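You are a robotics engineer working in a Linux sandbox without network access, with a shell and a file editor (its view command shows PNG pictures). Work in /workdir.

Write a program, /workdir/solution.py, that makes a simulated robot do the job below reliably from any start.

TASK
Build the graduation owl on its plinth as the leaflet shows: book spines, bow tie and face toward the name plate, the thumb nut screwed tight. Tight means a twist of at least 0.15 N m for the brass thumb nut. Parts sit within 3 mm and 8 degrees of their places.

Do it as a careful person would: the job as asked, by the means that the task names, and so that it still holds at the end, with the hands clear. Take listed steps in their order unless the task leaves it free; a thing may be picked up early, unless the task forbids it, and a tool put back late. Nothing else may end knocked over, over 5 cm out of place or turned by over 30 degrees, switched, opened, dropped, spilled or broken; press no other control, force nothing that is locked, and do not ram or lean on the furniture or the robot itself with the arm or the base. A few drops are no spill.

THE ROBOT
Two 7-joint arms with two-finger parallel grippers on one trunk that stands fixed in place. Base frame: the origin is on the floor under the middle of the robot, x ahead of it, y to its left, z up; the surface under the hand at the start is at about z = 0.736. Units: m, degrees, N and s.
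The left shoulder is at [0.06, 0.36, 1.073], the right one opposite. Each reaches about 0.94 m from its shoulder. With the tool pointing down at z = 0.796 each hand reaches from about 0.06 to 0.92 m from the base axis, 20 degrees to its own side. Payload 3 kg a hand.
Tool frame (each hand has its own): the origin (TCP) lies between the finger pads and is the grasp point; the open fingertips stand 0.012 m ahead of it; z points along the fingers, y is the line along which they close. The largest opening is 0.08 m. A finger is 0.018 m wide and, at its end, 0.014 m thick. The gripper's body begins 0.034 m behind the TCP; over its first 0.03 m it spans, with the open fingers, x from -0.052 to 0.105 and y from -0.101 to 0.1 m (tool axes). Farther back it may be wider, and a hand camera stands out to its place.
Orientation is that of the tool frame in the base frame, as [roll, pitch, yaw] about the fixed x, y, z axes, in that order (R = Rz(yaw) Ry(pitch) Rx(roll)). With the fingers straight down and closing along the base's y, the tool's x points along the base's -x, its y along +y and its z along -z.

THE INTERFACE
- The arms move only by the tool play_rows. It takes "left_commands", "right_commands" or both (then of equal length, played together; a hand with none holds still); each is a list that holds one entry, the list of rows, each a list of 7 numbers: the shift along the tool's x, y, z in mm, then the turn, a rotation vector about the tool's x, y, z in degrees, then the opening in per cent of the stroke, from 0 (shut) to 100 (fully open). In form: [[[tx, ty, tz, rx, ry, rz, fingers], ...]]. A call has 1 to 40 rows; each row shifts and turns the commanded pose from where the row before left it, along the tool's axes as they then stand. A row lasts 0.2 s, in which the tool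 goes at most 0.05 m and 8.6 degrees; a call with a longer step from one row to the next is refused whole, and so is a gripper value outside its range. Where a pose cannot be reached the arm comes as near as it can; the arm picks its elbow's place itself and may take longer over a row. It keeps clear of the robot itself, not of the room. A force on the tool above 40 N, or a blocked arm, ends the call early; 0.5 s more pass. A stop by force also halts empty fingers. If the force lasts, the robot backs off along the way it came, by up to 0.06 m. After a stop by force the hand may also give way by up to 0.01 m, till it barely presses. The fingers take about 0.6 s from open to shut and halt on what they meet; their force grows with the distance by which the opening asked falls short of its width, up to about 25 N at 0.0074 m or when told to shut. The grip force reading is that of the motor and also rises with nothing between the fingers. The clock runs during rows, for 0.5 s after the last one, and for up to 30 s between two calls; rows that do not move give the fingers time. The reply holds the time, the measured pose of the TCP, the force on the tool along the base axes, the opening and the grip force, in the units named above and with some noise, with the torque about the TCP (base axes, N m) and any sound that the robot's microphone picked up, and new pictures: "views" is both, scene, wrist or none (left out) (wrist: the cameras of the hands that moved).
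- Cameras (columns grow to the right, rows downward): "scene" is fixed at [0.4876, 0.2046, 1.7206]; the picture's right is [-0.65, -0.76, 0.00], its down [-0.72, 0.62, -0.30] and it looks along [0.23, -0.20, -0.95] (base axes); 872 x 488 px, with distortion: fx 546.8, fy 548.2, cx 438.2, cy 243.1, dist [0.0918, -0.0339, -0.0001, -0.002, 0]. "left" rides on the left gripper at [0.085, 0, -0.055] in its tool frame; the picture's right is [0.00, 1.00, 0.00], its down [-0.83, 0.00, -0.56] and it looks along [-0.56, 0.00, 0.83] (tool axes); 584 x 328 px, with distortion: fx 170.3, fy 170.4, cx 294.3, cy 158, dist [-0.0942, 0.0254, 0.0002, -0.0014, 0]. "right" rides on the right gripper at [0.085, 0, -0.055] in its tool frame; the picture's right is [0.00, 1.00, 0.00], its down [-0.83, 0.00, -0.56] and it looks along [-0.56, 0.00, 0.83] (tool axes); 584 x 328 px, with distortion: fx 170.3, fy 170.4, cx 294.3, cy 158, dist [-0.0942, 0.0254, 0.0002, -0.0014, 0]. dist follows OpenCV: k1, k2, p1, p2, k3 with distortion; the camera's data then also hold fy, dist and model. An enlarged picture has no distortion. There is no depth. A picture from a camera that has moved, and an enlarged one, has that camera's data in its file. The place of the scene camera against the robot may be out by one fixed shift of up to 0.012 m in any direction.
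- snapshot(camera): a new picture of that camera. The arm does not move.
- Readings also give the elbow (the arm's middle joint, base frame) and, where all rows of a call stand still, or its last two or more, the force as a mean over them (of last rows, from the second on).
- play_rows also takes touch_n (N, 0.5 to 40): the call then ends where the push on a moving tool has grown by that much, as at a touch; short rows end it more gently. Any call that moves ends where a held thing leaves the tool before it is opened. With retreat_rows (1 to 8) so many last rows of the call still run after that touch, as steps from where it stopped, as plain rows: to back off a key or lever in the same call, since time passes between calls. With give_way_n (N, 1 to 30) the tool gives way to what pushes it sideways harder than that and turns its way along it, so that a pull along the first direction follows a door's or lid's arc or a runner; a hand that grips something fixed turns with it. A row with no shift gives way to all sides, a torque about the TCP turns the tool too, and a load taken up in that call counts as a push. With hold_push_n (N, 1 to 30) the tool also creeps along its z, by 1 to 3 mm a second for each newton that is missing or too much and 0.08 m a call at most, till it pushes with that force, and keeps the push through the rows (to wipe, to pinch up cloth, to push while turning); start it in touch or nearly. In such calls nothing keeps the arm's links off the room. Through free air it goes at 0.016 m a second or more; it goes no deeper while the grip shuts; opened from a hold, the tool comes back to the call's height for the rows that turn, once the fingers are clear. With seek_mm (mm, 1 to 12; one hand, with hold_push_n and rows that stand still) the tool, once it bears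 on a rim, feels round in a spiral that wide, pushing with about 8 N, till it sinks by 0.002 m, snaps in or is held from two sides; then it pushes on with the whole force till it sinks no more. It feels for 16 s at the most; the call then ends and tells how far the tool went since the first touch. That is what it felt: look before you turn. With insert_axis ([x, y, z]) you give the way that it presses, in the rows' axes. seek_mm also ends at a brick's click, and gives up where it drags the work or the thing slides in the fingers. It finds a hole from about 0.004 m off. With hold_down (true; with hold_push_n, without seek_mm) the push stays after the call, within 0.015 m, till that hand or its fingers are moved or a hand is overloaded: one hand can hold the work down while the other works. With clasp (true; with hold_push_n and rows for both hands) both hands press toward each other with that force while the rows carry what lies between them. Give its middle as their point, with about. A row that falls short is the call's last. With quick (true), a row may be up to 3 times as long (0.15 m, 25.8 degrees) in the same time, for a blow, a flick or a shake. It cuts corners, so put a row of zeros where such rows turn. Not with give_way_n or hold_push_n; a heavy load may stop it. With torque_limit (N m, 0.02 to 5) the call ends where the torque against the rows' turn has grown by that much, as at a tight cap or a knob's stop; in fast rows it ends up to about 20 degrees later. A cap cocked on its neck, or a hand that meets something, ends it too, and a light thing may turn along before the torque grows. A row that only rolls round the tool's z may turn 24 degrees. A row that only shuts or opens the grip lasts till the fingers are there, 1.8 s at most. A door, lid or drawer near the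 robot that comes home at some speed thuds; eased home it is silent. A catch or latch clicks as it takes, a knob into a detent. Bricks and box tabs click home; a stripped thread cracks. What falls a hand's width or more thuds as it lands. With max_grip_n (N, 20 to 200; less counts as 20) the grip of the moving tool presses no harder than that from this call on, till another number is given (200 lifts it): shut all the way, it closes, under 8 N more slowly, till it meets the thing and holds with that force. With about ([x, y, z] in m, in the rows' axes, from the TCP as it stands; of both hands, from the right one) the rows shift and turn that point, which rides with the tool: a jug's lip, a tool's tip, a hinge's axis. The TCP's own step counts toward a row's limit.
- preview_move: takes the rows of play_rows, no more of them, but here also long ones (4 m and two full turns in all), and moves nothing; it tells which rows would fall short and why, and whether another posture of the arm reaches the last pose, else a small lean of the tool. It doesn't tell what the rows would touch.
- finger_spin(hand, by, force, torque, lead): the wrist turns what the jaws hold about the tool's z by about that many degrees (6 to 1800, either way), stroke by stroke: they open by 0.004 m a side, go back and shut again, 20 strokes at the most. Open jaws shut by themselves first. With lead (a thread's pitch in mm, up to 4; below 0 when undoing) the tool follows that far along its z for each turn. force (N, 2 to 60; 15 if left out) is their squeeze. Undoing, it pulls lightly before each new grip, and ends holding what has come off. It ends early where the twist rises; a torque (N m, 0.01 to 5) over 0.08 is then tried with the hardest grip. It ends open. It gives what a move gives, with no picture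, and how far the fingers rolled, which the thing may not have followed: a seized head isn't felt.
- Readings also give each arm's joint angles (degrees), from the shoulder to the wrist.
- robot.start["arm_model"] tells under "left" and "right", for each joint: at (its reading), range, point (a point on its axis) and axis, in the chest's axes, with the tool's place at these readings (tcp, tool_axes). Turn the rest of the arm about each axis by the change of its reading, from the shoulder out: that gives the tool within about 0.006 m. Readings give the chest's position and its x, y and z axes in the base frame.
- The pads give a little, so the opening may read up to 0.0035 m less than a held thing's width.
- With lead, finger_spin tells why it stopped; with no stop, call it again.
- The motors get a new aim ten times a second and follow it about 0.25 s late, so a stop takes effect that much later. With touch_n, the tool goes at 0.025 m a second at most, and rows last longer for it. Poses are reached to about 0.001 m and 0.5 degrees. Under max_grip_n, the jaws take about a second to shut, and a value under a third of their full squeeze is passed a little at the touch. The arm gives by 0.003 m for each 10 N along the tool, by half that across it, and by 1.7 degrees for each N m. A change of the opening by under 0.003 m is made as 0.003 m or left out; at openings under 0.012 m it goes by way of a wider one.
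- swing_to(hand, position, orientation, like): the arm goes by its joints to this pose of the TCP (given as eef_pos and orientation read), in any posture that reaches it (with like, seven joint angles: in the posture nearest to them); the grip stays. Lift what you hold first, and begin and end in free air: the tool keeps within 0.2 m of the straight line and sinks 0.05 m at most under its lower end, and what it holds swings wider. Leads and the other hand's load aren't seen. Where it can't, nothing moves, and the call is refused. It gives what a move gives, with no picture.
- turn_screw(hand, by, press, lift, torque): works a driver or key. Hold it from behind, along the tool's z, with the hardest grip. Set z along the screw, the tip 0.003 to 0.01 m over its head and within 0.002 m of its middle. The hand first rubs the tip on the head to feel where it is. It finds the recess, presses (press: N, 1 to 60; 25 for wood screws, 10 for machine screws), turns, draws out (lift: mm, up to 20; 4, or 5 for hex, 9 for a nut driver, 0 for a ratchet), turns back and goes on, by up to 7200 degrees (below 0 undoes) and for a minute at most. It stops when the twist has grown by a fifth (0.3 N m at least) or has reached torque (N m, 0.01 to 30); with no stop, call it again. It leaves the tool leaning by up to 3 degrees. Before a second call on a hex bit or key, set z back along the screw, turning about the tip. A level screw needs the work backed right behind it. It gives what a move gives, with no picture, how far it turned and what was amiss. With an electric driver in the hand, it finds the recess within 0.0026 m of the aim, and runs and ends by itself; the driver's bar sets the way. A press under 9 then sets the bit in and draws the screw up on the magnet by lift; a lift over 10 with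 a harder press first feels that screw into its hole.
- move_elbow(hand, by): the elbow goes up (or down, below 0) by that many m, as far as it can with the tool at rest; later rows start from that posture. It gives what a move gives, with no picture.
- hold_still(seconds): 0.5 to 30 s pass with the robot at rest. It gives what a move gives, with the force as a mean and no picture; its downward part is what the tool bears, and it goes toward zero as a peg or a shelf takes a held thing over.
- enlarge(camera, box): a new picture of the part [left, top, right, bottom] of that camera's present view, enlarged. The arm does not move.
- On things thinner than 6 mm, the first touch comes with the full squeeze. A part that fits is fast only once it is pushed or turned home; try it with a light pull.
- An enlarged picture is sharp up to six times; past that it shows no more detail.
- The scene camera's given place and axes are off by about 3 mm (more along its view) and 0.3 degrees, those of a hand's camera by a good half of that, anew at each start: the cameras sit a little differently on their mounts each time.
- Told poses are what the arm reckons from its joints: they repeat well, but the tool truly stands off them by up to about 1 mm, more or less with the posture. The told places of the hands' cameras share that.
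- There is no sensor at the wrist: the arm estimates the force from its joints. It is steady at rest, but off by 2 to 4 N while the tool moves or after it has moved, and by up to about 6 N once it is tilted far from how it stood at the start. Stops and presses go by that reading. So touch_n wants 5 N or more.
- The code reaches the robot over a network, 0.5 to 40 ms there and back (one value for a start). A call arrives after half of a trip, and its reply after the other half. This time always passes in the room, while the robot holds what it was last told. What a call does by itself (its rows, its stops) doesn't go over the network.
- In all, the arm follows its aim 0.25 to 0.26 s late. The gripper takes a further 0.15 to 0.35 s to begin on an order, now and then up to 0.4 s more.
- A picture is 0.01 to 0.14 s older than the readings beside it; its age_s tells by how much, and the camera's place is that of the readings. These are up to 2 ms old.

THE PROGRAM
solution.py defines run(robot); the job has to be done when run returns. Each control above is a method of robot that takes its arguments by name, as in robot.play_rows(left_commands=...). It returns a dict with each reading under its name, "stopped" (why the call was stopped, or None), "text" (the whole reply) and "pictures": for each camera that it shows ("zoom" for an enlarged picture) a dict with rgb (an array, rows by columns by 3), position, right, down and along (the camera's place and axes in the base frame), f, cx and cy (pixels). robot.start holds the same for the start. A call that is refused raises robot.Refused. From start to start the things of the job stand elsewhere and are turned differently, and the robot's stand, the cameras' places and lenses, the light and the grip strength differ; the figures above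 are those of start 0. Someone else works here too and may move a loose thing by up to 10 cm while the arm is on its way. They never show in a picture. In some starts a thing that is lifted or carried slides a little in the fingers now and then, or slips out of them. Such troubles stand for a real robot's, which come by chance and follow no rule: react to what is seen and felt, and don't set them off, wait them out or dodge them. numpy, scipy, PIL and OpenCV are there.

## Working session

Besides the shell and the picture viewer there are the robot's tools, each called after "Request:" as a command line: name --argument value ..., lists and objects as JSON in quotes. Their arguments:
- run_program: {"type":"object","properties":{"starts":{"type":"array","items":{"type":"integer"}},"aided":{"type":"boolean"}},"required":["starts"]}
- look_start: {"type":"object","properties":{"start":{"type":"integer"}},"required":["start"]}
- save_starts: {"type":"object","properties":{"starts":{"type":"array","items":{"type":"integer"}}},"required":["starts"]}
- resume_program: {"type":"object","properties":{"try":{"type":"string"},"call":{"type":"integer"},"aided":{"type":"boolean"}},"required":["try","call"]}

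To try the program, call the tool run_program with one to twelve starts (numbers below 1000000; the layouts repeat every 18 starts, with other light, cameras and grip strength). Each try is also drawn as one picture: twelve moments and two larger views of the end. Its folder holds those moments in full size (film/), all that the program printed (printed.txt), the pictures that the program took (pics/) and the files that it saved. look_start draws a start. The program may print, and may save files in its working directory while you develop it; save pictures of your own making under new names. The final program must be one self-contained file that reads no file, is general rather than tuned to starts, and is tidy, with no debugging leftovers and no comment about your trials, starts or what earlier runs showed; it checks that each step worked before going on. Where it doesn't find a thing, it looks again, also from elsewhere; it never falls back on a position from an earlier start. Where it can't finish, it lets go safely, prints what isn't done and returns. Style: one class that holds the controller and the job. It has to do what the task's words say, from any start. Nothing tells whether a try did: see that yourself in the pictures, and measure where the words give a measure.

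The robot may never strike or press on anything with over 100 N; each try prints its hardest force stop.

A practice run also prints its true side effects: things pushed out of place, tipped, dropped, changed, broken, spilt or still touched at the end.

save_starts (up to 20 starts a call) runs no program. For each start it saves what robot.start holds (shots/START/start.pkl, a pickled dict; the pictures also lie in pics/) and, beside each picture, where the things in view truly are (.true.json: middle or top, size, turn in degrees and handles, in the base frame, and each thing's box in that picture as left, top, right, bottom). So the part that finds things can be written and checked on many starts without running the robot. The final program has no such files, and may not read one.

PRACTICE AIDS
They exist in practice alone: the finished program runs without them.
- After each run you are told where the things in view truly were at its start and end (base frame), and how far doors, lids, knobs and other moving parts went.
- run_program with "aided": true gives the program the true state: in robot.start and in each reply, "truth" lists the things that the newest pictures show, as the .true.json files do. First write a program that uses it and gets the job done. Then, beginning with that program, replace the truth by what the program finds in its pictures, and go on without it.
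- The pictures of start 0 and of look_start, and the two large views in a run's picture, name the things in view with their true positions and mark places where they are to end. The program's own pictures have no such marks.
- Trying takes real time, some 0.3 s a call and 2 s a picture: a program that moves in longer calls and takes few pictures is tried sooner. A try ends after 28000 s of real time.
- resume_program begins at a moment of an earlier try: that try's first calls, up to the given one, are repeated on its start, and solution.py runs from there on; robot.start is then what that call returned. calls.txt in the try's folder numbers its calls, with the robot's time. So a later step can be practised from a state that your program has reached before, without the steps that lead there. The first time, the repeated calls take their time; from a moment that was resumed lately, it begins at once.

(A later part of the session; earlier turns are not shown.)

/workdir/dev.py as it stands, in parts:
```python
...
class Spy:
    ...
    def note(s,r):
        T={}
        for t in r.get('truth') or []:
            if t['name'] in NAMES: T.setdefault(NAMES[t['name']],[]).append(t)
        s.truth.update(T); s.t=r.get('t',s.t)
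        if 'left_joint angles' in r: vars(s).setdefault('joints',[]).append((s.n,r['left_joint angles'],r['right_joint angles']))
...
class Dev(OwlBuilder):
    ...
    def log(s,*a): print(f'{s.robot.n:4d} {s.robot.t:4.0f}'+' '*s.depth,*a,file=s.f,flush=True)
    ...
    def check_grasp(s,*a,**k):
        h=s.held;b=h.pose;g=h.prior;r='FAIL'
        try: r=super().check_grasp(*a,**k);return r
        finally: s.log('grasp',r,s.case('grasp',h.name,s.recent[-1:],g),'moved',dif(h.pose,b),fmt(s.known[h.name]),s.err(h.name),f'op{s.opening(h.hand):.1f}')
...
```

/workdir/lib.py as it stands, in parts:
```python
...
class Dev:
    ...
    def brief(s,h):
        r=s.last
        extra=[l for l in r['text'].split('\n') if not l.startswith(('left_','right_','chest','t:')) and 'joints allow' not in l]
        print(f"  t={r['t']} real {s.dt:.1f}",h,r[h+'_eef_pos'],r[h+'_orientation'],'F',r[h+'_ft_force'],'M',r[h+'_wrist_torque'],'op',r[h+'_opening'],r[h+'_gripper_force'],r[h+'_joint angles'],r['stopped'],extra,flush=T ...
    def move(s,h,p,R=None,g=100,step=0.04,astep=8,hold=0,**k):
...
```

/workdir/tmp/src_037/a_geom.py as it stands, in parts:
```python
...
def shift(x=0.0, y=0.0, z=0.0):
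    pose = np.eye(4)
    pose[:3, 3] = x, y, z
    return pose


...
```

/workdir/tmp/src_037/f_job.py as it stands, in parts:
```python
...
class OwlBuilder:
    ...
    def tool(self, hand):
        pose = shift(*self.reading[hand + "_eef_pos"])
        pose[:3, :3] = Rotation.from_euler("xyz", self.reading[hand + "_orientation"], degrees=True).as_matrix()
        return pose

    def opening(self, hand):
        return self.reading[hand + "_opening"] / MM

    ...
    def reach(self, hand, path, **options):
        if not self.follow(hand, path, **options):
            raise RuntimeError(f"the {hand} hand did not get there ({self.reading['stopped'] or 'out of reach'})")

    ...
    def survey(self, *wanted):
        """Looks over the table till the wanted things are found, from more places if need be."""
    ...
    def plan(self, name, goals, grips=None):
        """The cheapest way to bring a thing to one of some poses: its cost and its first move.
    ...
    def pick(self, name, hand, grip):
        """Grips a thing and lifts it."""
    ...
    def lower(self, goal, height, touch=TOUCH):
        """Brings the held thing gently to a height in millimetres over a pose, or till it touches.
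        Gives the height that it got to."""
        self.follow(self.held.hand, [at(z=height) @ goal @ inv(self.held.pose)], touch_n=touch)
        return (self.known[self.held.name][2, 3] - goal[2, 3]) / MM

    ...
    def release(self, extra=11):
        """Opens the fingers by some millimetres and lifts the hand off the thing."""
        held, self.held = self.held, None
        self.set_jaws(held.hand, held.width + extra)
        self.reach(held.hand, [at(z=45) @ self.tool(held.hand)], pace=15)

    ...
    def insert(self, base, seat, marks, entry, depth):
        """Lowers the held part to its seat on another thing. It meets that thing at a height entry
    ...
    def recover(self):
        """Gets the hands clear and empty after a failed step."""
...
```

```bash
cd /workdir; awk '($1>=497 && $1<=511)||($1>=615 && $1<=628)||($1>=836 && $1<=848)||($1>=894 && $1<=908)' runs/037_start1024/log.txt | grep -v "leaf\|SURVEY\|RECOVER" | cut -c1-190;  awk '($1>=452 && $1<=476)||($1>=552 && $1<=590)' runs/037_start1009/log.txt | cut -c1-190
```

```text
 497  583   identify 18s z0.7453 wall0.61 doubt [] missing [] #55 q1.01
 497  583  plan body -> cost=16.09 hand=left grip=grip(z[ 0.3 -0.5 -0.8] x[-0.4  0.7 -0.5] at[-1.1  1.8 33.4]) goal=(670.0,255.0,745.4 y-90.0 t0.0) last=False 1s
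 501  599  measure body #56 q1.54 (673.0,121.2,773.6 y149.1 t90.3) moved [ 0.7  0.4 -1.6  2.1 -4.3  1.4] err[-1.5 -0.5 0.4 y-176 T94]
 503  602  measure body #57 q1.45 (672.9,121.0,773.9 y149.2 t90.6) moved [-0.1 -0.3  0.3 -5.  -7.6 -0.2] err[-1.4 -0.9 0.5 y-176 T94]
 509  610  grasp True #58 q1.42 moved [-0.8  0.5  0.6 -0.3 -2.   0.8] (672.6,120.8,792.6 y146.8 t88.6) err[-1.7 -1.1 1.2 y-178 T94] op53.1
 509  610  plan body -> cost=13.09 hand=left grip=grip(z[ 0.2 -0.4 -0.9] x[-0.4  0.7 -0.5] at[-1.1  2.  34. ]) goal=(672.5,262.5,745.4 y-90.0 t0.0) last=False 1s
 509  610  PUT_DOWN (672.5,262.5,745.4 y-90.0 t0.0)
 510  613   !! play_rows ['stopped in row 8 (left hand): the held thing left the tool; the commanded pose is now the measured one'] 
 510  613   RAISED RuntimeError('the body has slipped out of the hand') ['put_down:1717', 'hover:1699', 'travel:1218', 'reach:1135', 'follow:1129']
 615  724  examine body #63 q1.15 (671.7,228.5,797.4 y159.4 t180.0) err[-0.4 0.5 -0.6 y0 T180]
 615  724 ADD body
 615  724  plan body -> cost=inf 0s
 615  724  FISH_OUT body
 615  724   plan body -> cost=31.02 hand=left grip=grip(z[0.4 0.7 0.6] x[ 0.3  0.5 -0.8] at[-11.  -18.8  11.7]) goal=(671.7,228.5,797.4 y159.4 t180.0) last=True 0s
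 617  733   !! move_elbow ['left hand out of reach, approached as far as the arm can: row 1'] [40.8, 48.5, -20.7, 81.1, -25.7, 84.1, -47.4]
 620  734   measure body #64 q1.49 (672.2,229.1,796.3 y157.9 t179.2) moved [ 0.6  0.6 -1.   0.7 -0.4 -1.5] err[0.4 1.3 -1.7 y-1 T180]
 622  737   measure body #65 q1.47 (672.1,229.0,796.6 y158.1 t178.8) moved [-0.2 -0.1  0.3  0.2 -0.3  0.2] err[0.4 1.3 -1.4 y-1 T180]
 627  744   !! play_rows ['stopped in row 4 (left hand): the held thing left the tool; the commanded pose is now the measured one'] 
 627  744   RAISED RuntimeError('the body has slipped out of the hand') ['fish_out:1971', 'pick:1688', 'reach:1135', 'follow:1129']
 836  936  identify 2s z0.7453 wall0.61 doubt [] missing [] #77 q1.06
 836  936 ADD body
 836  936  plan body -> cost=15.68 hand=left grip=grip(z[ 0.3  0.5 -0.8] x[-0.4 -0.7 -0.5] at[-1.1 -1.8 33.4]) goal=(740.0,287.5,745.4 y-150.0 t0.0) last=False 1s
 840  948  measure body #78 q1.11 (651.2,141.5,772.5 y-29.6 t90.1) moved [-0.9 -1.5  1.9 -1.3  1.6  0.5] err[-1.9 -1.9 -0.4 y178 T94]
 842  951  measure body #79 q1.04 (651.4,141.6,772.8 y-29.2 t89.7) moved [ 0.1  0.1  0.3  0.1 -0.7  0.1] err[-1.8 -1.8 0.0 y179 T94]
 847  959  !! play_rows ['stopped in row 5 (left hand): the held thing left the tool; the commanded pose is now the measured one'] 
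 847  959  RAISED RuntimeError('the body has slipped out of the hand') ['add:1919', 'bring:1897', 'pick:1688', 'reach:1135', 'follow:1129']
 894 1002  examine body #81 q1.07 (677.1,194.5,771.8 y157.8 t92.8) err[0.0 0.6 -1.4 y-0 T94]
 894 1002 ADD body
 894 1002  plan body -> cost=8.25 hand=left grip=grip(z[-0.2  0.9 -0.3] x[ 0.1 -0.3 -0.9] at[ 0.7 -3.7 31.4]) goal=(794.5,69.9,806.8 y178.6 t0.1) last=True 0s
 897 1008  measure body #82 q1.58 (677.6,195.0,772.5 y157.8 t93.1) moved [ 0.5  0.5  0.7 -1.5 -4.5 -0.1] err[0.6 1.1 -0.8 y-0 T94]
 899 1011  measure body #83 q1.53 (677.5,195.0,773.1 y157.7 t93.1) moved [-0.2 -0.   0.6  0.1  0.5 -0.1] err[0.4 1.1 -0.2 y-0 T94]
 905 1019  grasp True #84 q0.88 moved [-0.3  0.3 -0.4 -0.   0.  -0.1] (676.9,194.3,792.8 y157.7 t93.1) err[-0.2 0.4 -0.6 y-0 T94] op53.4
 905 1019  plan body -> cost=3.54 hand=left grip=grip(z[-0.2  0.9 -0.3] x[ 0.1 -0.3 -0.9] at[ 0.9 -3.6 30.8]) goal=(794.5,69.9,806.8 y178.6 t0.1) last=True 0s
 905 1019  MOUNT (794.5,69.9,806.8 y178.6 t0.1)
 906 1023   !! play_rows ['heard: thud', 'stopped in row 14 (left hand): the held thing left the tool; the commanded pose is now the measured one'] 
 906 1023   RAISED RuntimeError('the body has slipped out of the hand') ['mount:1836', 'insert:1729', 'sight:1529', 'travel:1218', 'reach:1135', 'follow:1129']
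 907 1025  !! play_rows ['heard: thud, thud, thud'] 
 452  766  measure tassel #110 q1.67 (661.8,-98.8,787.4 y-121.6 t0.3) moved [-0.1 -0.1  0.  -0.  -0.2 -0. ] err[-0.1 -1.5 1.5 y-1 T0]
 458  775  grasp True #111 q1.62 moved [ 0.6 -0.6  0.4 -0.2  0.   0.6] (661.8,-99.8,807.1 y-122.2 t0.5) err[-1.3 -1.5 1.2 y-0 T0] op20.0
 458  775  plan tassel -> cost=2.37 hand=right grip=grip(z[-0.  0. -1.] x[ 1.  0. -0.] at[ 2.5  0.1 12.6]) goal=(692.3,8.9,921.7 y39.9 t0.2) last=True 0s
 458  775  MOUNT (692.3,8.9,921.7 y39.9 t0.2)
 460  784   !! move_elbow ['right hand out of reach, approached as far as the arm can: row 1'] [17.6, 34.1, 18.0, 86.2, -11.5, 61.5, -182.6]
 466  788   measure plinth #112 q1.66 (693.8,10.5,740.0 y59.9 t0.2) moved [ 1.3  2.2  0.3  0.3  0.1 -0. ] err[1.3 0.0 0.5 y-0 T0]
 467  788   grasp True #113 q1.66 moved [ 0.3 -0.3 -0.1  0.6 -0.   0.2] (692.1,-75.7,966.5 y39.7 t0.3) err[2.1 1.6 1.6 y-0 T0] op20.0
 469  792   grasp True #114 q1.57 moved [ 0.1  0.  -0.1  0.  -0.5  0. ] (694.8,10.4,947.5 y39.7 t0.5) err[1.7 1.7 1.4 y-0 T0] op20.0
 471  795   lower 0.91 -> 1.29 5s
 472  795   grasp True #115 q1.52 moved [-0.6  0.2  0.4 -0.6  2.1 -0.2] (694.1,9.8,922.9 y39.9 t2.4) err[1.4 0.3 0.8 y-0 T3] op20.0
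 473  797   lower 0.91 -> 0.66 4s
 476  800   measure tassel #116 q1.54 (694.1,10.4,923.3 y39.7 t0.2) moved [ 0.1  0.4  1.3 -0.1 -0.3 -0.2] err[2.1 0.7 2.4 y-0 T0]
 476  800 ADD nut
 476  800  plan nut -> cost=20.96 hand=left grip=grip(z[ 0.3 -0.5 -0.8] x[-0.4  0.7 -0.5] at[-0.8  1.4 17.7]) goal=(760.0,140.0,739.2 y0.0 t0.0) last=False 1s
 552  901  measure nut #125 q1.73 (760.8,142.1,741.0 y28.8 t0.1) moved [-0.1  0.2  0.2  0.1 -0.   6.8] err[0.8 1.1 1.5 y7 T0]
 558  909  grasp False #126 q1.72 moved [-0.5 -0.4 -1.3  0.2  0.1  0. ] (759.9,142.2,759.8 y28.8 t0.2) err[-0.1 1.2 0.3 y7 T0] op24.2
 558  909  plan nut -> cost=0.00 hand=left grip=grip(z[-0. -0. -1.] x[ 0.9  0.5 -0. ] at[ 0.5  0.2 13.6]) goal=(693.9,10.0,928.0 y89.9 t0.2) last=True 0s
 558  909  MOUNT (693.9,10.0,928.0 y89.9 t0.2)
 564  919   measure plinth #127 q1.50 (691.7,10.3,739.4 y59.8 t0.2) moved [-2.2 -0.2 -0.6 -0.   0.2 -0.1] err[-0.6 0.9 -0.1 y-0 T0]
 565  919   grasp True #128 q1.70 moved [-0.1  0.   0.  -0.2 -0.  -0.2] (767.3,53.1,966.5 y90.3 t0.4) err[-0.8 1.0 -0.1 y7 T0] op24.2
 567  923   grasp True #129 q1.54 moved [ 0.5 -0.3  0.1  0.1 -0.   0.2] (691.4,10.3,945.9 y89.6 t0.2) err[-0.6 1.2 0.3 y7 T0] op24.2
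 569  926    !! play_rows ["stopped in row 3 (left hand): the force on the tool changed by as much as was asked; the commanded pose now lies on the row's line, as far along as the tool got"]
 569  926    follow FAILED left (692.1,10.3,947.6 y119.8 t179.8) aim (692.6,10.1,947.1 y120.0 t179.8) [46.4, 40.4, -23.3, 80.9, 16.8, 62.3, -40.0] [0.7, 1.5, 1.1]
 569  926   lower 6 -> 6.55 3s
 569  926   TIGHTEN left
 570  981    !! finger_spin ['fingers rolled: 450.0', 'strokes: 7'] [16.4, 39.6, 17.0, 80.7, -13.1, 61.7, -112.5]
 572  981    follow_owl left -> 179.61 5s col0 hea-1 mor0 tas2 nut130 h102 err[-0.1 0.9 -0.1 y179 T0] (692.9,8.9,946.5 y31.5 t179.3)
 581  995    follow_owl left -> 0.33 5s col0 hea-1 mor0 tas2 nut130 h102 err[-0.1 0.6 -0.1 y179 T0] (654.8,-21.9,958.5 y39.4 t179.8)
```

```bash
cd /workdir; ls runs/037_start1024/*.pkl; cat > solution.py <<'E'
import sys; sys.path.insert(0,'/workdir')
import dev, owl
from dev import *
def job(s):
    for k in range(16):
        owl.SQUEEZE = 3.5 if k%2==0 else 40
        try:
            if 'body' not in s.known: s.survey('body')
            pose=s.known['body']
            move=s.plan('body',[pose])
            s.pick('body',move.hand,move.grip)
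            h=move.hand
            if not s.held: continue
            s.log('TEST',k,owl.SQUEEZE,s.reading[h+'_gripper_force'],s.opening(h))
            t=s.tool(h)
            for j in range(2):
                s.reach(h,[shift(-0.04,0.03,0)@t,t]*3,pace=12)
                s.log('  force',s.reading[h+'_gripper_force'],s.opening(h))
            s.check_grasp()
            s.lower(pose,0);s.release();s.note('body',pose)
        except Exception as e:
            s.log('EXC',k,repr(e));s.held=None;s.recover()
def run(robot): dev.run(robot,job,'/workdir/runs/037_start1024/state249.pkl')
E
```

```text
runs/037_start1024/cases.pkl
runs/037_start1024/state0.pkl
runs/037_start1024/state221.pkl
runs/037_start1024/state249.pkl
runs/037_start1024/state59.pkl
runs/037_start1024/state86.pkl
```

Request:
resume_program --try "037_start1024" --call 249 --aided true

```text
start 1024: the program ran to its end; ended at 590 s after 170 calls; force stops 0; side effects: none; picture: runs/038_start1024/film.png
truly, at the start (base frame, m): owl plinth middle [0.797, 0.07, 0.844], turned 178.0 degrees; red wooden book middle [0.708, 0.214, 0.754], turned -149.0 degrees; green wooden book middle [0.68, 0.341, 0.754], turned -164.0 degrees; blue wooden book middle [0.832, 0.236, 0.754], turned -79.0 degrees; owl body middle [0.917, 0.347, 0.772], turned -100.0 degrees; owl wing middle [0.901, 0.047, 0.769], turned 3.0 degrees; owl wing middle [0.683, -0.182, 0.769], turned 70.0 degrees; bow tie collar middle [0.614, -0.21, 0.752], turned -171.0 degrees; owl head middle [0.845, -0.086, 0.766], turned 163.0 degrees; mortarboard middle [0.855, -0.206, 0.754], turned -19.0 degrees; gold tassel middle [0.74, -0.076, 0.782], turned -127.0 degrees; brass thumb nut middle [0.675,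 0.059, 0.753], turned 40.0 degrees; crayon box middle [0.584, -0.299, 0.759], turned -99.0 degrees; raisin box middle [0.574, -0.393, 0.759], turned -96.0 degrees; sticker box middle [0.563, -0.488, 0.759], turned -93.0 degrees; gift tray middle [0.8, -0.418, 0.761], turned -96.0 degrees
truly, at the end (base frame, m): owl plinth middle [0.795, 0.071, 0.844], turned 179.0 degrees; red wooden book middle [0.795, 0.071, 0.768], turned 180.0 degrees; green wooden book middle [0.795, 0.07, 0.784], turned 179.0 degrees; blue wooden book middle [0.795, 0.071, 0.8], turned 179.0 degrees; owl body middle [0.883, 0.299, 0.773], turned -7.0 degrees; owl wing middle [0.901, 0.047, 0.769], turned 3.0 degrees; owl wing middle [0.683, -0.182, 0.769], turned 70.0 degrees; bow tie collar middle [0.614, -0.21, 0.752], turned -171.0 degrees; owl head middle [0.845, -0.086, 0.766], turned 163.0 degrees; mortarboard middle [0.855, -0.206, 0.754], turned -19.0 degrees; gold tassel middle [0.74, -0.076, 0.782], turned -127.0 degrees; brass thumb nut middle [0.675, 0.059, 0.753], turned 40.0 degrees; raisin box middle [0.574, -0.393, 0.759], turned -96.0 degrees; sticker box middle [0.563, -0.488, 0.759], turned -93.0 degrees; crayon box middle [0.584, -0.299, 0.759], turned -99.0 degrees; owl leaflet middle [1.049, 0.037, 0.878], turned -96.0 degrees
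```

```bash
cd /workdir; d=$(ls -dt runs/* | head -1); echo $d; grep "TEST\|force\|EXC\|!!\|grasp" $d/log.txt | cut -c1-110 | head -90
```

```text
runs/038_start1024
  12  335 grasp True #3 q1.35 moved [-0.1  0.1  0.1  0.1  0.2  0.1] (918.0,346.7,765.3 y-99.8 t0.2) err[-0.2 -
  12  335 TEST 0 3.5 22.8 53.4
  13  342   force 22.1 53.4
  14  349   force 21.6 53.1
  15  349 grasp False #4 q1.37 moved [-1.8 -0.2  2.8 -0.1  0.1  0.5] (918.3,347.3,762.5 y-100.2 t0.4) err[0.1 
  29  367 grasp True #7 q1.30 moved [-0.5  0.4 -0.   0.  -0.2  0.2] (915.6,347.4,765.3 y-99.8 t0.5) err[-0.3 -
  29  367 TEST 1 40 35.6 53.1
  30  374   force 36.0 53.1
  31  381   force 34.7 53.1
  32  381 grasp True #8 q1.33 moved [ 0.2  0.  -0.2 -0.   0.1  0.1] (916.3,347.8,765.7 y-100.0 t0.3) err[0.2 0
  46  399 grasp True #11 q1.40 moved [-0.4  0.2 -0.2 -0.1  0.1  0.2] (917.8,346.3,765.7 y-99.9 t0.1) err[-0.4 
  46  399 TEST 2 3.5 22.2 53.4
  47  406   force 21.9 53.4
  48  413   force 21.6 53.1
  49  413 grasp True #12 q1.31 moved [-0.6 -0.3  0.8 -0.9 -0.5  1.3] (917.3,347.1,764.5 y-101.6 t0.4) err[0.4 
  63  431 grasp True #15 q1.28 moved [-0.   0.5 -0.4  0.  -0.1  0.1] (915.6,346.9,765.2 y-100.2 t0.7) err[-0.2
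  63  431 TEST 3 40 36.0 53.1
  64  438   force 36.1 53.1
  65  445   force 35.7 53.1
  66  445 grasp True #16 q1.27 moved [-0.3 -0.   0.1  0.   0.1  0.1] (915.2,346.6,765.3 y-100.1 t0.5) err[-0.7
  80  463 grasp True #19 q1.23 moved [ 0.1  0.4 -0.3 -0.2  0.1 -0.1] (917.3,347.5,765.3 y-99.1 t0.4) err[0.0 -
  80  463 TEST 4 3.5 22.6 53.6
  81  470   force 22.5 53.6
  82  477   force 22.6 53.6
  83  477 grasp True #20 q1.21 moved [-0.  -0.1 -0.   0.  -0.   0.1] (917.7,347.6,765.3 y-99.2 t0.3) err[0.5 -
  97  495 grasp True #23 q1.27 moved [-0.4 -0.4 -0.7  0.  -0.3 -0.2] (917.6,347.5,766.2 y-99.7 t0.4) err[-0.4 
  97  495 TEST 5 40 36.0 53.4
  98  502   force 35.9 53.4
  99  508   force 35.7 53.4
 100  508 grasp True #24 q1.20 moved [-0.   0.   0.2 -0.3 -0.1 -0.1] (917.7,347.3,765.9 y-99.5 t0.5) err[-0.3 
 113  530 !! play_rows ['stopped in row 5 (left hand): the held thing left the tool; the commanded pose is now
 113  530 EXC 6 RuntimeError('the body has slipped out of the hand')
 166  582 !! play_rows ['left hand out of reach, approached as far as the arm can: row 2 (row 2: the arm is st
 166  582 EXC 7 RuntimeError('the left hand did not get there (out of reach)')
 167  584 EXC 8 AttributeError("'types.SimpleNamespace' object has no attribute 'hand'")
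 168  586 EXC 9 AttributeError("'types.SimpleNamespace' object has no attribute 'hand'")
 169  588 EXC 10 AttributeError("'types.SimpleNamespace' object has no attribute 'hand'")
 170  590 EXC 11 AttributeError("'types.SimpleNamespace' object has no attribute 'hand'")
 170  590 EXC 12 AttributeError("'types.SimpleNamespace' object has no attribute 'hand'")
 170  590 EXC 13 AttributeError("'types.SimpleNamespace' object has no attribute 'hand'")
 170  590 EXC 14 AttributeError("'types.SimpleNamespace' object has no attribute 'hand'")
 170  590 EXC 15 AttributeError("'types.SimpleNamespace' object has no attribute 'hand'")
```

```bash
cd /workdir; awk '$1>=113 && $1<=166' runs/038_start1024/log.txt | grep -v leaf | cut -c1-200; cat src/a_geom.py | sed -n 150,338p
```

```text
 113  530 !! play_rows ['stopped in row 5 (left hand): the held thing left the tool; the commanded pose is now the measured one'] 
 113  530 EXC 6 RuntimeError('the body has slipped out of the hand')
 113  530 RECOVER
 114  532 SURVEY body
 155  553  identify 4s z0.7453 wall0.61 doubt ['body'] missing [] #27 q1.02
 160  572  examine body #28 q0.78 (887.4,324.8,775.2 y-8.0 t94.4) err[-0.6 0.3 0.2 y-1 T94]
 160  572 plan body -> cost=4.50 hand=left grip=grip(z[ 0.7 -0.6 -0.3] x[-0.3  0.2 -0.9] at[-2.9  2.4 31.4]) goal=(887.4,324.8,775.2 y-8.0 t94.4) last=True 0s
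 163  578 measure body #29 q1.64 (887.5,325.3,773.3 y-7.5 t93.3) moved [ 0.1  0.5 -1.9  0.8 10.1  1. ] err[-0.4 0.8 -1.2 y-0 T94]
 165  580 measure body #30 q1.62 (887.4,325.2,773.4 y-7.6 t93.2) moved [-0.1 -0.1  0.1  0.   0.2 -0.1] err[-0.6 0.8 -1.1 y-1 T94]
 166  582 !! play_rows ['left hand out of reach, approached as far as the arm can: row 2 (row 2: the arm is stretched; short by 0.01 m and 0.0 degrees)'] 
 166  582 follow FAILED left (879.7,294.0,785.0 y81.2 t156.4) aim (881.1,294.3,775.4 y81.3 t156.2) [9.6, 83.1, -1.9, 27.4, -23.2, 65.3, -81.5] [0.3, -0.2, -0.3]
 166  582 EXC 7 RuntimeError('the left hand did not get there (out of reach)')
 166  582 RECOVER
                  ends=np.cumsum([0] + [len(s.planes) for s in solids]),
                  rim=np.vstack([s.rim for s in solids]), skin=np.vstack([s.skin for s in solids]))


def bore(height):
    """The square hole for the post, drawn as a plug."""
    return solid("hole", box(5.33, 5.33, (-0.05, height + 0.05)), 0.7)


def book_shape(paint, x, y):
    return shape(solid(paint, box(x, y, (14, 16))), solid(paint, box(x, y, (0, 2)), 4),
                 solid(paint, box(x, (-y, 2.7 - y), (2, 14))),
                 solid("pages", box(x - 1.5, (2.7 - y, y - 1.5), (2, 14)), 0), bore(16))


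def body_shape():
    profile = [(20.5, 0), (24.9, 7), (26.8, 16), (27.5, 26), (26.3, 40), (23.1, 52)]
    radii, heights = np.transpose(profile)
    x, z = (lathe([(1, 0), (0.7, 0), (0.35, 0)], 16)[:, :2] * (18.8, 21.6) + (0, 26)).T
    belly = np.c_[x, -np.sqrt((np.interp(z, heights, radii) + 0.7) ** 2 - x ** 2), z]
    return shape(solid("indigo", lathe(profile, 32), 2), solid("belly", belly, 4), bore(52),
                 *[solid("orange", box(4.5, (-27, -18), (0, 5)) + 8.5 * side * X, 0) for side in (1, -1)],
                 *[solid("hole", box(1.8, 5.3, (50, 52.05)) + SLOT * side * X, 0.7) for side in (1, -1)])


def head_shape():
    profile = [(19, 0), (25.2, 6), (27.4, 14), (27.5, 24), (26, 33), (20.1, 40)]
    eye = lathe([(11.5, -21), (11.5, -28.3)], 16)[:, [0, 2, 1]] + 22 * Z
    return shape(solid("indigo", lathe(profile, 32), 2), bore(40),
                 *[solid("eye", placed(turn(Z, 24 * side), eye), 3) for side in (1, -1)],
                 solid("orange", [(-4, -26, 15), (4, -26, 15), (0, -26, 8), (0, -34, 12)], 0))


def wing_shape():
    half = np.array([(2.1, 0.2), (11.9, 10.4), (17.9, 29.4), (13.5, 44.6), (10.5, 46.5)])
    outline = np.vstack([half, half * (-1, 1)])
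    bevel = (outline - (0, 23)) * (0.953, 0.964) + (0, 23)
    plate = [(side * x, y, z) for side in (1, -1) for x, edge in ((2.6, outline), (3.4, bevel)) for y, z in edge]
    tab = np.vstack([box(1.5, 5, (32.6, BRIDGE)), box(0.9, 4.4, (29.5, 29.5))]) + TAB * X
    return shape(solid("tan", plate, 1), solid("tan", box((TAB - 1.5, -3.4), 5, (BRIDGE, 46.3)), 0.7),
                 solid("tan", tab, 0.7))


def collar_shape():
    loop = np.vstack([box((2.9, 2.9), (-27.5, -23.7), (3.9, 8.1)), box((14, 14), (-27.5, -23.7), (0, 12))])
    return shape(solid("red", box(2.9, (-28.4, -13.3), (3.4, 8.6))), bore(12),
                 solid("white", lathe([(13.6, 0), (13.6, 12)], 32)),
                 *[solid("red", loop * (side, 1, 1)) for side in (1, -1)])


def board_shape():
    return shape(solid("black", box(27.9, 27.9, (12, 16))), solid("black", lathe([(18.5, 0), (18.5, 12)]), 3),
                 bore(16))


def tassel_shape():
    return shape(solid("brass", lathe([(10.4, 0), (10.4, 6)]), 1),
                 solid("any", lathe([(3.5, -0.05), (3.5, 6.05)], 16), 1),
                 solid("yellow", lathe([(2, 10), (2, 43)], 12)[:, [2, 1, 0]] + 3 * Z),
                 solid("yellow", lathe([(3, -5), (5.1, 3), (1.5, 5.5)], 12) + 46.5 * X, 3),
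                 solid("yellow", lathe([(5.1, -26), (5.5, -9), (3, -5)], 12) + 46.5 * X, 3))


def nut_shape():
    return shape(solid("brass", lathe([(12.45, 0), (12.45, 10.9), (8.95, 14.9)]), 1),
                 solid("hole", lathe([(3.1, -0.05), (3.1, 10)], 16), 0.7))


def plinth_shape():
    return shape(solid("brown", box(54.7, 42.1, (0, 14)), 3), solid("plate", box(30, (-43, -42), (1.5, 12)), 0),
                 solid("any", box(5, 5, (14, 176)), 3),
                 solid("any", np.vstack([box(5, 5, (176, 176)), box(2.8, 2.8, (180, 180))]), 1),
                 solid("brass", lathe([(2.95, 180), (2.95, 195.6), (2, POST)], 16), 0.7))


def stand_shape():
    towers = [np.array((SLOT * side, -30, 0)) for side in (1, -1)]
    return shape(solid("wood", box(37.3, 64.6, (0, 8.5)), 3), solid("wood", box(22.5, (-41.8, -18.2), (8.5, 40)), 3),
                 solid("wood", lathe([(8.9, 8.5), (8.9, 46)], 16) + (-20, 35, 0), 3),
                 *[solid("wood", box(5.95, 9.4, (40, 58)) + tower, 1) for tower in towers],
                 *[solid("any", box(2.9, 6.3, (57, 58.05)) + tower, 1) for tower in towers])


def leaflet_shape():
    return shape(solid("any", np.vstack([box(210, (0, 2), (0, 0)), box(210, (143, 145), (262, 262))]), 0))


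@lru_cache(None)
def hand_shape(opening):
    """The gripper with its camera in the tool's axes, for an opening in millimetres."""
    y = opening / 2
    pad = box(9.5, (y, y + 14.5), (-6.5, 12))
    finger = np.vstack([box(10.5, (y + 8, y + 16), (-6, -6)), box(10.5, (y + 12, y + 26), (-34, -22))])
    pieces = [piece * (1, side, 1) for piece in (pad, finger) for side in (1, -1)] + [
        np.vstack([box(18, 102, (-34, -34)), box(29, 106, (-111, -100))]), box((-52, -28), 17, (-82, -46)),
        [(x, s, -z) for x, z in ((75, 63), (96, 51.5), (111, 70), (91, 83)) for s in (-14, 14)],
        np.vstack([box((25, 25), 6, (-104, -91)), box((80, 80), 6, (-82, -71))]),
        lathe([(46, -111), (50, -160), (50, -265)], 12), box(22, (-95, -40), (-150, -112))]
    return shape(*[solid("any", piece, 0) for piece in pieces])


@lru_cache(None)
def fingers_shape(opening):
    """As much of the gripper as its own camera sees."""
    return shape(*hand_shape(opening).solids[:5])


def pad_shape(opening):
    """The faces of the two fingertips that the hand's camera sees, by which it is calibrated."""
    y = opening / 2
    form = shape(*[solid(paint, box((0, 9.8), (y + a, y + b), (-6.4, 9.1)) * (1, side, 1), 0.5)
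                   for side in (1, -1) for paint, a, b in (("pad", 0, 9.3), ("steel", 9.3, 14.2))])
    x, across, z = form.rim[:, 0].T / MM
    form.rim = form.rim[(x > 9.7) & (abs(across) > y + 2) & (z > -5)]
    return form


def matter(form):
    """The solids of a shape that are no holes, the largest first."""
    return sorted((piece for piece in form.solids if piece.paint < PAINT["hole"]), key=lambda piece: -piece.volume)


def centre_of(form):
    return np.average([piece.corners.mean(0) for piece in matter(form)], 0, [piece.volume for piece in matter(form)])


def toppled(form, ups):
    """Which way is up, in a shape's axes, once it has fallen over from each of some attitudes."""
    corners = form.corners - centre_of(form)
    for _ in range(200):
        foot = corners[(ups @ corners.T).argmin(1)]
        ups = unit(ups + 0.03 * unit(foot - ups * dot(foot, ups)[:, None]))
    return ups


def resting_poses(form, symmetric):
    """The different ways in which a shape can lie on a table at height zero, the upright one first."""
    centre, faces = centre_of(form), ConvexHull(form.corners).equations
    height = -(faces @ np.r_[centre, 1])
    feet = centre + faces[:, :3] * height[:, None]
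    stable = (feet @ faces[:, :3].T + faces[:, 3]).max(1) < 1e-6
    downs = [-Z]
    for down in faces[stable][np.argsort(height[stable]), :3]:
        if max(np.dot(downs, down)) < 0.9 and not (symmetric and min(abs(np.dot(downs, Z) - down[2])) < 0.01):
            downs.append(down)
    poses = [turn(unit(cross(down, -Z) + 1e-6 * Y), np.degrees(np.arccos(-down[2]))) for down in downs]
    return [shift(z=-placed(pose, form.corners)[:, 2].min()) @ pose for pose in poses]


def cast(things, origin, rays):
    """Casts rays at (shape, pose) pairs: how far each gets, in its own length, and the paint
    (-1: nothing) and the normal that it meets."""
    reach = np.full(len(rays), np.inf)
    paint, normal = np.full(len(rays), -1), np.zeros((len(rays), 3))
    for form, pose in things:
        start, ways = (origin - pose[:3, 3]) @ pose[:3, :3], rays @ pose[:3, :3]
        along = unit(ways) @ (form.middle - start)
        close = np.flatnonzero(norm(form.middle - start) ** 2 - along ** 2 < form.radius ** 2)
        if not len(close):
            continue
        slope = form.planes[:, :3] @ ways[close].T.astype(np.float32) + np.float32(1e-12)
        meet = -(form.planes @ np.r_[start, 1]).astype(np.float32)[:, None] / slope
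        enter, leave = np.where(slope < 0, meet, 0), np.where(slope < 0, np.inf, meet)
        for piece, a, b in zip(form.solids, form.ends, form.ends[1:]):
            first = enter[a:b].max(0)
            hit = np.flatnonzero((first > 0) & (first < leave[a:b].min(0)) & (first < reach[close]))
            reach[close[hit]], paint[close[hit]] = first[hit], piece.paint
            normal[close[hit]] = piece.planes[enter[a:b, hit].argmax(0), :3] @ pose[:3, :3].T
    return reach, paint, normal


SHAPES = {
    "leaflet": leaflet_shape(), "plinth": plinth_shape(), "stand": stand_shape(),
    "red book": book_shape("red", 42, 27.9), "green book": book_shape("green", 38, 26.9),
    "blue book": book_shape("blue", 34, 25.9), "body": body_shape(), "head": head_shape(),
    "mortarboard": board_shape(), "tassel": tassel_shape(), "nut": nut_shape(),
    "collar": collar_shape(), "wing": wing_shape(),
}
SHAPES["second wing"] = SHAPES["wing"]
FIXTURES = ("leaflet", "plinth", "stand")
LOOK_ALIKE = {"plinth": 180, "red book": 180, "green book": 180, "blue book": 180, "body": 180, "head": 90}
SYMMETRY = {"mortarboard": 90, "nut": 15}
RESTS = {name: [np.eye(4)] if name in FIXTURES else resting_poses(form, name in SYMMETRY)
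         for name, form in SHAPES.items()}
PEG = at(-20, 35, 46)  # the tassel's place on the stand

CELL = 2.5 * MM
GRID = np.dstack(np.mgrid[0.35:1.15:CELL, -0.65:0.8:CELL])
FAINT, FOUND, SURE = 0.55, 0.75, 1.05  # grades of a fit
```

```bash
cd /workdir; cat src/e_plan.py
```

```text
# ---------------------------------------------------------------- reach and clearance

DOWN = turn(Y, 180)  # fingers down, the camera toward -x
SIDE = {"left": 1, "right": -1}
OTHER = {"left": "right", "right": "left"}
HIGH = 1.04  # a height of the tool that clears all that stands on the table
SWAY = 0.045  # how far the forearm may be from where it would be with the elbow up
NEAREST_WALL = 0.55  # the room is free at least this far to the left
PARK = {hand: shift(0.41, 0.38 * SIDE[hand], HIGH) @ DOWN for hand in HANDS}
PALM = shape(*hand_shape(0).solids[4:])
FOREARM = shape(solid("any", np.vstack([lathe([(50, -115), (50, 115)], 8)[:, [0, 2, 1]], lathe([(58, -390)], 8)]), 0))


def forearm_pose(shoulder, tools):
    """Where the forearm of an arm with its elbow up is for tool poses: at the wrist, y along
    the wrist's hinge and z pointing away from the elbow."""
    upper, lower = 0.3266, 0.3928
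    axis = tools[..., :3, 2]
    hub = tools[..., :3, 3] - 0.207 * axis - shoulder
    hinge = unit(cross(Z, hub))
    for _ in range(6):
        wrist = hub - 0.088 * unit(cross(axis, hinge))
        span, plane = norm(wrist, axis=-1), unit(cross(Z, wrist))
        dip = np.arccos(np.clip((span ** 2 + lower ** 2 - upper ** 2) / (2 * span * lower), -1, 1)) + 0.2116
        along = unit(wrist) * np.cos(dip)[..., None] + unit(cross(plane, wrist)) * np.sin(dip)[..., None]
        straight = np.clip(dot(along, axis), 0, 1)[..., None] ** 2  # near a straight wrist the elbow helps out
        hinge = unit(cross(along, axis) + 0.8 * straight * plane + 0.3 * hinge)
    poses, across = np.array(tools), unit(cross(hinge, along))
    poses[..., :3, :] = np.stack([across, cross(along, across), along, wrist + shoulder], -1)
    return poses


def crowding(hand, joints, wall):
    """How near joints are to the other hand at rest or to a wall on the left; over 1 is too near."""
    apart = norm(joints[..., :2] - PARK[OTHER[hand]][:2, 3], axis=-1)
    wall = np.maximum(NEAREST_WALL, wall - 0.14 * abs(0.8 - joints[..., 0]))  # it may run askew
    return np.maximum((0.45 - apart) / 0.17, (joints[..., 1] + 0.18 - wall) / 0.06)


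def strain(hand, shoulder, tools, wall):
    """How hard tool poses are for an arm: 0 is easy, infinite is out of reach or crowded."""
    arm = forearm_pose(shoulder, tools)
    hinge, along, wrist = (arm[..., :3, k] for k in (1, 2, 3))
    axis, point = tools[..., :3, 2], tools[..., :3, 3]
    span, out = norm(wrist - shoulder, axis=-1), unit(cross(axis, hinge))
    twist = np.degrees(np.arccos(np.clip(dot(hinge, unit(cross(Z, wrist - shoulder))), -1, 1)))
    flex = np.degrees(np.arctan2(dot(cross(along, axis), hinge), dot(along, axis)))
    roll = SIDE[hand] * np.degrees(np.arctan2(-dot(tools[..., :3, 1], out), -dot(tools[..., :3, 0], out)))
    joints = np.array([point - 0.06 * axis, point - 0.207 * axis, wrist])
    used = [(span - 0.64) / 0.074, (0.4 - span) / 0.12, (twist - 45) / 85, (abs(flex - 73) - 48) / 50,
            (abs((roll + 225) % 360 - 180) - 120) / 36, crowding(hand, joints, wall).max(0), 20 * axis[..., 2]]
    used = np.maximum(used, 0)
    cocked = np.maximum(axis[..., 2] - along[..., 2] + 0.05, 0) * np.maximum(dot(along, axis), 0)
    flat = np.maximum(axis[..., 2] + 0.55, 0)
    return np.where(used.max(0) < 1, (2 * used ** 3 + 6 * used ** 12).sum(0) + 9 * cocked + 40 * flat ** 2, np.inf)


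def kinematics(model, angles):
    """The tool's pose, and a point and the axis of each joint, for joint angles; in the chest's axes."""
    link, points, axes = np.eye(4), [], []
    for point, axis, angle in zip(np.array(model["point"]), np.array(model["axis"]), angles - model["at"]):
        points.append(link[:3, :3] @ point + link[:3, 3])
        axes.append(link[:3, :3] @ axis)
        link = link @ shift(*point) @ turn(axis, angle) @ shift(*-point)
    tool = shift(*model["tcp"])
    tool[:3, :3] = np.transpose(model["tool_axes"])
    return link @ tool, np.array(points), np.array(axes)


def rehearse(model, angles, way):
    """Follows tool poses with the least motion of the joints, as the arm does. Gives, for each pose,
    the miss, how near (in degrees) each joint is to its end, and the place of the elbow."""
    angles, (low, high) = np.array(angles, float), np.transpose(model["range"])
    misses, spare, elbows = [], [], []
    for goal in way:
        for _ in range(3):
            tool, points, axes = kinematics(model, angles)
            rates = np.r_[cross(axes, tool[:3, 3] - points).T, 0.3 * axes.T]
            miss = np.r_[goal[:3, 3] - tool[:3, 3], 0.3 * np.radians(rotvec(goal @ inv(tool)))]
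            angles += np.degrees(rates.T @ np.linalg.solve(rates @ rates.T + 2e-4 * np.eye(6), miss))
        misses.append(norm(miss))
        spare.append(np.minimum(angles - low, high - angles))
        elbows.append(points[3])
    return np.array(misses), np.array(spare), np.array(elbows)


def tilt_of(tool):
    """The turn about a level axis that leans the tool from straight down, as a rotation vector."""
    return unit(cross(-Z, tool[:3, 2])) * np.degrees(np.arccos(np.clip(-tool[2, 2], -1, 1)))


def swings(start, goal):
    """The two straight ways between tool poses, spinning one way round or the other, in small steps."""
    first, last = tilt_of(start), tilt_of(goal)
    upright = turn(-first) @ shift(*-start[:3, 3]) @ start
    short = rotvec(turn(-last) @ goal @ inv(upright))[2]
    for spin in (short, short - np.copysign(360, short)):
        count = 2 * int(max(gap(start, goal)[0] / 0.04, np.hypot(spin, norm(last - first)) / 7.5) + 1)
        yield np.array([shift(*(start[:3, 3] + s * (goal[:3, 3] - start[:3, 3]))) @ turn(first + s * (last - first))
                        @ turn(Z, s * spin) @ upright for s in np.linspace(0, 1, count + 1)])


def summit(things):
    """The highest point of (shape, pose) pairs over each small patch of the table."""
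    points = np.vstack([np.zeros((0, 3))] + [placed(pose, form.skin) for form, pose in things])
    points = points[np.argsort(-points[:, 2])]
    return points[np.unique(np.round(points[:, :2] / (2 * MM)) @ (1, 4096), return_index=True)[1]]


def rise_needed(things, cloud, floor, margin):
    """How far (shape, pose) pairs have to go up (below 0: may go down) to stay above a floor and
    above a cloud of points, keeping a margin."""
    need = -np.inf
    for form, pose in things:
        corners = placed(pose, form.corners)
        need = max(need, floor + margin - corners[:, 2].min())
        nearby = under(cloud, corners, margin)
        for piece in form.solids:
            points = under(nearby, placed(pose, piece.corners), margin)
            if len(points):
                normals = piece.planes[:, :3] @ pose[:3, :3].T
                slope = normals[:, 2:] + 1e-9
                meet = (normals @ (points - pose[:3, 3]).T + piece.planes[:, 3:] - margin) / slope
                first, last = meet[slope[:, 0] > 0].max(0), meet[slope[:, 0] < 0].min(0)
                need = last.max(where=last > first, initial=need)
    return need


def meets(things, name, pose, margin=25 * MM):
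    """Whether (shape, pose) pairs that come down from above get near a thing at a pose."""
    return rise_needed(things, placed(pose, SHAPES[name].skin), 0, margin) > 0


def under(cloud, corners, margin):
    low, high = corners.min(0) - margin, corners.max(0) + margin
    x, y = cloud[:, 0], cloud[:, 1]
    return cloud[(x > low[0]) & (x < high[0]) & (y > low[1]) & (y < high[1])]


# ---------------------------------------------------------------- grips and seats

def grip(yaw, lean, height, width, out=0.0, ahead=3.0, cost=0.0, skew=np.eye(4)):
    """A grip on a part. The fingers close along the part's y, turned by yaw, on a point at that
    height, out from its axis and ahead of the TCP. They lean about that line (above 0: the
    camera goes up). Opened, they clear its width."""
    pose = at(z=height) @ skew @ turn(Z, yaw) @ at(out) @ DOWN @ turn(Y, lean) @ at(z=-ahead)
    return Record(pose=pose, width=width, cost=cost + 2 * (lean < -20))


def grips_for(name):
    leans = (-70, -50, -32, -18, 0, 20, 35, 43, 50, 70)
    if "book" in name:
        length, width = np.ptp(SHAPES[name].corners, axis=0)[:2] / MM
        sides = [(0, width, 31, 0, 0), (90, length, 17, 3, 1)][:1 + (length < 77)]
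        return [grip(yaw + half, lean, 8, span, out, ahead, cost) for yaw, span, end, ahead, cost in sides
                for half in (0, 180) for lean in leans for out in (-end, 0, end) if out * lean >= 0]
    if name == "body":
        return [grip(yaw, lean, 30, 55, 0, 4, abs(lean) / 100) for yaw in range(0, 360, 20) for lean in leans]
    if name == "head":
        return [grip(yaw + half, lean, 22, 56, 0, 4, 2 * (abs(yaw) > 20) + abs(lean) / 100)
                for half in (90, 270) for yaw in (0, 16, -16, 60, -60) for lean in leans]
    if name == "collar":
        return [grip(yaw, lean, 6, 42, cost=3, skew=at(y=-7.4)) for yaw in (0, 180) for lean in leans] + [
            grip(yaw + half, lean, 6, 27.2) for half in (90, 270) for yaw in range(-28, 29, 14) for lean in leans]
    if name == "mortarboard":
        return [grip(yaw, lean, 14, 56, out, cost=abs(lean) / 100) for yaw in range(0, 360, 90) for lean in leans
                for out in (-17, 0, 17) if out * lean > 0 or not out]
    if name == "tassel":
        return [grip(yaw + half, lean, 3, 20.8, -0.15 * np.sign(lean) * max(0, 45 - abs(lean)),
                     cost=min(abs(lean) / 15, 5) + abs(yaw) / 100) for half in (0, 180)
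                for yaw in (0, 20, -20, 40, -40) for lean in range(-75, 76, 15)]
    if name == "nut":
        return [grip(yaw, lean, 5, 25) for yaw in range(0, 360, 15) for lean in leans]
    if name == "plinth":
        return [grip(yaw, lean, height, width, 0, 2, cost + abs(lean) / 30) for yaw in range(0, 360, 90)
                for lean in (-40, -20, 0, 20, 40) for height, width, cost in ((168, 10, 0), (178, 10, 15), (194, 5, 30))]
    skews = [(np.eye(4), 0)] + [(turn(axis, 15), 14) for axis in (X, -X, Z, -Z)]
    return [grip(yaw, lean, 29.4, 36, out * (abs(lean) > 30), 4, cost, skew)
            for yaw, out in ((0, 2), (180, -2)) for lean in range(-114, 121, 12) for skew, cost in skews]


def clear_of_table(name, grips):
    """The grips, and raised copies of those whose fingertips would touch the table as the part rests on it."""
    keep, ups = (1.5 if name == "tassel" or "wing" in name else 2.5) * MM, np.array(RESTS[name])[:, 2]
    for grip in grips:
        tips = placed(grip.pose, box(9.5, grip.width / 2, (-6.5, 12)) * MM)
        lifts = np.maximum(0, keep - (tips @ ups[:, :3].T).min(0) - ups[:, 3])
        _, tilted, steep = (ups[:, :3] @ grip.pose[:3, :3]).T
        offered = (steep < -0.55) & (abs(tilted) < 0.1)
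        for lift in {tuple(lift) for lift in (lifts[:, None] * ups[:, :3] + 0.0)[offered]} or [(0, 0, 0)]:
            yield Record(pose=shift(*lift) @ grip.pose, width=grip.width, cost=grip.cost)


GRIPS = {name: list(clear_of_table(name, grips_for(name))) for name in SHAPES if name not in ("leaflet", "stand")}
HOOKS = [turn(Z, yaw) @ at(SLOT - TAB, 0, -BRIDGE) for yaw in (0, 180)]  # wings in a pair of slots
SEATS = {  # the parts' places on the plinth, in the leaflet's order
    "red book": [at(z=14)], "green book": [at(z=30)], "blue book": [at(z=46)], "body": [at(z=62)],
    "wing": [at(z=114) @ hook for hook in HOOKS], "second wing": [at(z=114) @ hook for hook in HOOKS],
    "collar": [at(z=114)], "head": [at(z=126)],
    "mortarboard": [at(z=166) @ turn(Z, yaw) for yaw in range(0, 360, 90)],
    "tassel": [at(z=182) @ turn(Z, -20)],
    "nut": [at(z=188) @ turn(Z, yaw) for yaw in range(0, 360, 30)],
}
FALLS = dict.fromkeys(("wing", "second wing", "tassel", "nut"), 0.3)  # the fall in mm that costs 1, else 3
LONGEST_FALLS = {"wing": 6, "second wing": 6, "head": 57, "mortarboard": 17, "tassel": 3.5, "nut": 3, "plinth": 3}  # else 70
PLAY = {"wing": 10, "second wing": 10, "nut": 20}  # by how many degrees a seated part may seem to be off, else 7
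REGRIP = 11  # what it costs to put a thing down and grip it anew
OWL = {name: seats[name == "second wing"] for name, seats in SEATS.items()}


def owl_shape(built):
    """The plinth with some parts as one shape, without the faint edges between the books."""
    return shape(*[solid(list(PAINT)[piece.paint], placed(pose, piece.corners) / MM,
                         3 if len(piece.rim) and "book" not in name else 0)
                   for name, pose in {"plinth": np.eye(4), **built}.items() for piece in SHAPES[name].solids])


@lru_cache(None)
def seating_grips(name):
    """The grips by which a part can be taken all the way to its place on the owl."""
    before = list(OWL)[:list(OWL).index(name)]
    cloud = summit([(SHAPES["plinth"], np.eye(4))] + [(SHAPES[part], OWL[part]) for part in before])
    return [grip for grip in GRIPS[name] if (name != "nut" or grip.pose[2, 2] < -0.999) and all(
        rise_needed([(hand_shape(min(80, round(grip.width + extra))), OWL[name] @ grip.pose)], cloud, 0, MM)
        < 2 * FALLS.get(name, 3) * MM for extra in (0, 12))]


def landings(name, in_hand):
    """Tool poses in which a held part may be let go just over the origin, and what each costs.
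    It is to come to lie as nearly upright as it can; a wing, with its tab down."""
    form, wanted = SHAPES[name], X if "wing" in name else Z
    tools = np.array([DOWN @ turn(Y, lean) for lean in range(-48, 67, 3)])
    parts = tools @ in_hand
    own, hands = placed(parts, form.corners)[..., 2].min(1), placed(tools, hand_shape(80).corners)[..., 2].min(1)
    fall = np.maximum(own - hands + 2 * MM, 0)
    tools[:, :3, 3] = np.c_[-placed(parts, form.middle[None])[:, 0, :2], fall - own]
    ends = toppled(form, parts[:, 2, :3])
    askew = ndimage.maximum_filter1d(np.arccos(0.9999 * ends @ wanted), 5)
    return tools, 20 * askew + 6 * norm(ends - parts[:, 2, :3], axis=1) + fall / (2 * MM)


def makeshift_grips(name, pose, table):
    """Grips straight across a part as it lies, for when no proper grip will do. They cost by how
    squarely the fingers meet it and by how well it can be laid down again."""
    skin = placed(pose, SHAPES[name].skin)
    for piece, yaw, lean in itertools.product(matter(SHAPES[name])[:2], range(0, 360, 10), (-34, -15, 10, 35, 51)):
        centre = placed(pose, piece.corners).mean(0)
        lowest = table - placed(DOWN @ turn(Y, lean), box(9.5, 0, 12) * MM)[:, 2].min() + 2 * MM
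        frame = shift(*centre[:2], max(lowest, centre[2] + 2 * MM, skin[:, 2].max() - 22 * MM + abs(lean) * MM / 5))
        frame = frame @ turn(Z, yaw)
        x, y, z = placed(inv(frame @ DOWN @ turn(Y, lean)), skin).T / MM
        across, inner = (y[(abs(x) < half) & (abs(z - 2.5) < 9.5)] for half in (9.5, 5))
        if len(inner) and 4 < np.ptp(across) < 70:
            made = grip(0, lean, 0, np.ptp(across), 0, 0, skew=inv(pose) @ frame @ at(y=(across.min() + across.max()) / 2))
            made.cost += 2 * (made.width - np.ptp(inner)) + landings(name, inv(made.pose))[1].min()
            yield made


def slips_over(form, place, grip):
    """Whether the open hand can come down to a grip, and go up from it, without meeting the thing itself."""
    jaws = hand_shape(min(80, round(grip.width + 8)))
    return rise_needed([(jaws, place @ grip.pose)], placed(place, form.skin), 0, 0.5 * MM) <= 0


def cheapest_route(first, stops, last, gripping):
    """The cheapest chain of grips from a start over up to three stops to an end. first holds a cost
    for each grip, stops and last a row of them for each place. Gives the cost and, for each
    move, the grip and the place at which it ends."""
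    holding, links = [first], []
    for _ in range(3 if len(stops) else 0):
        arrive = holding[-1] + stops
        leave = arrive.min(1)[:, None] + stops + gripping + REGRIP
        holding.append(leave.min(0))
        links.append((arrive.argmin(1), leave.argmin(0)))
    totals = np.array(holding)[:, None] + last
    moves, end, choice = np.unravel_index(totals.argmin(), totals.shape)
    route = [(choice, end)]
    for came_with, came_from in reversed(links[:moves]):
        stop = came_from[route[0][0]]
        route.insert(0, (came_with[stop], stop))
    return totals.min(), route
```

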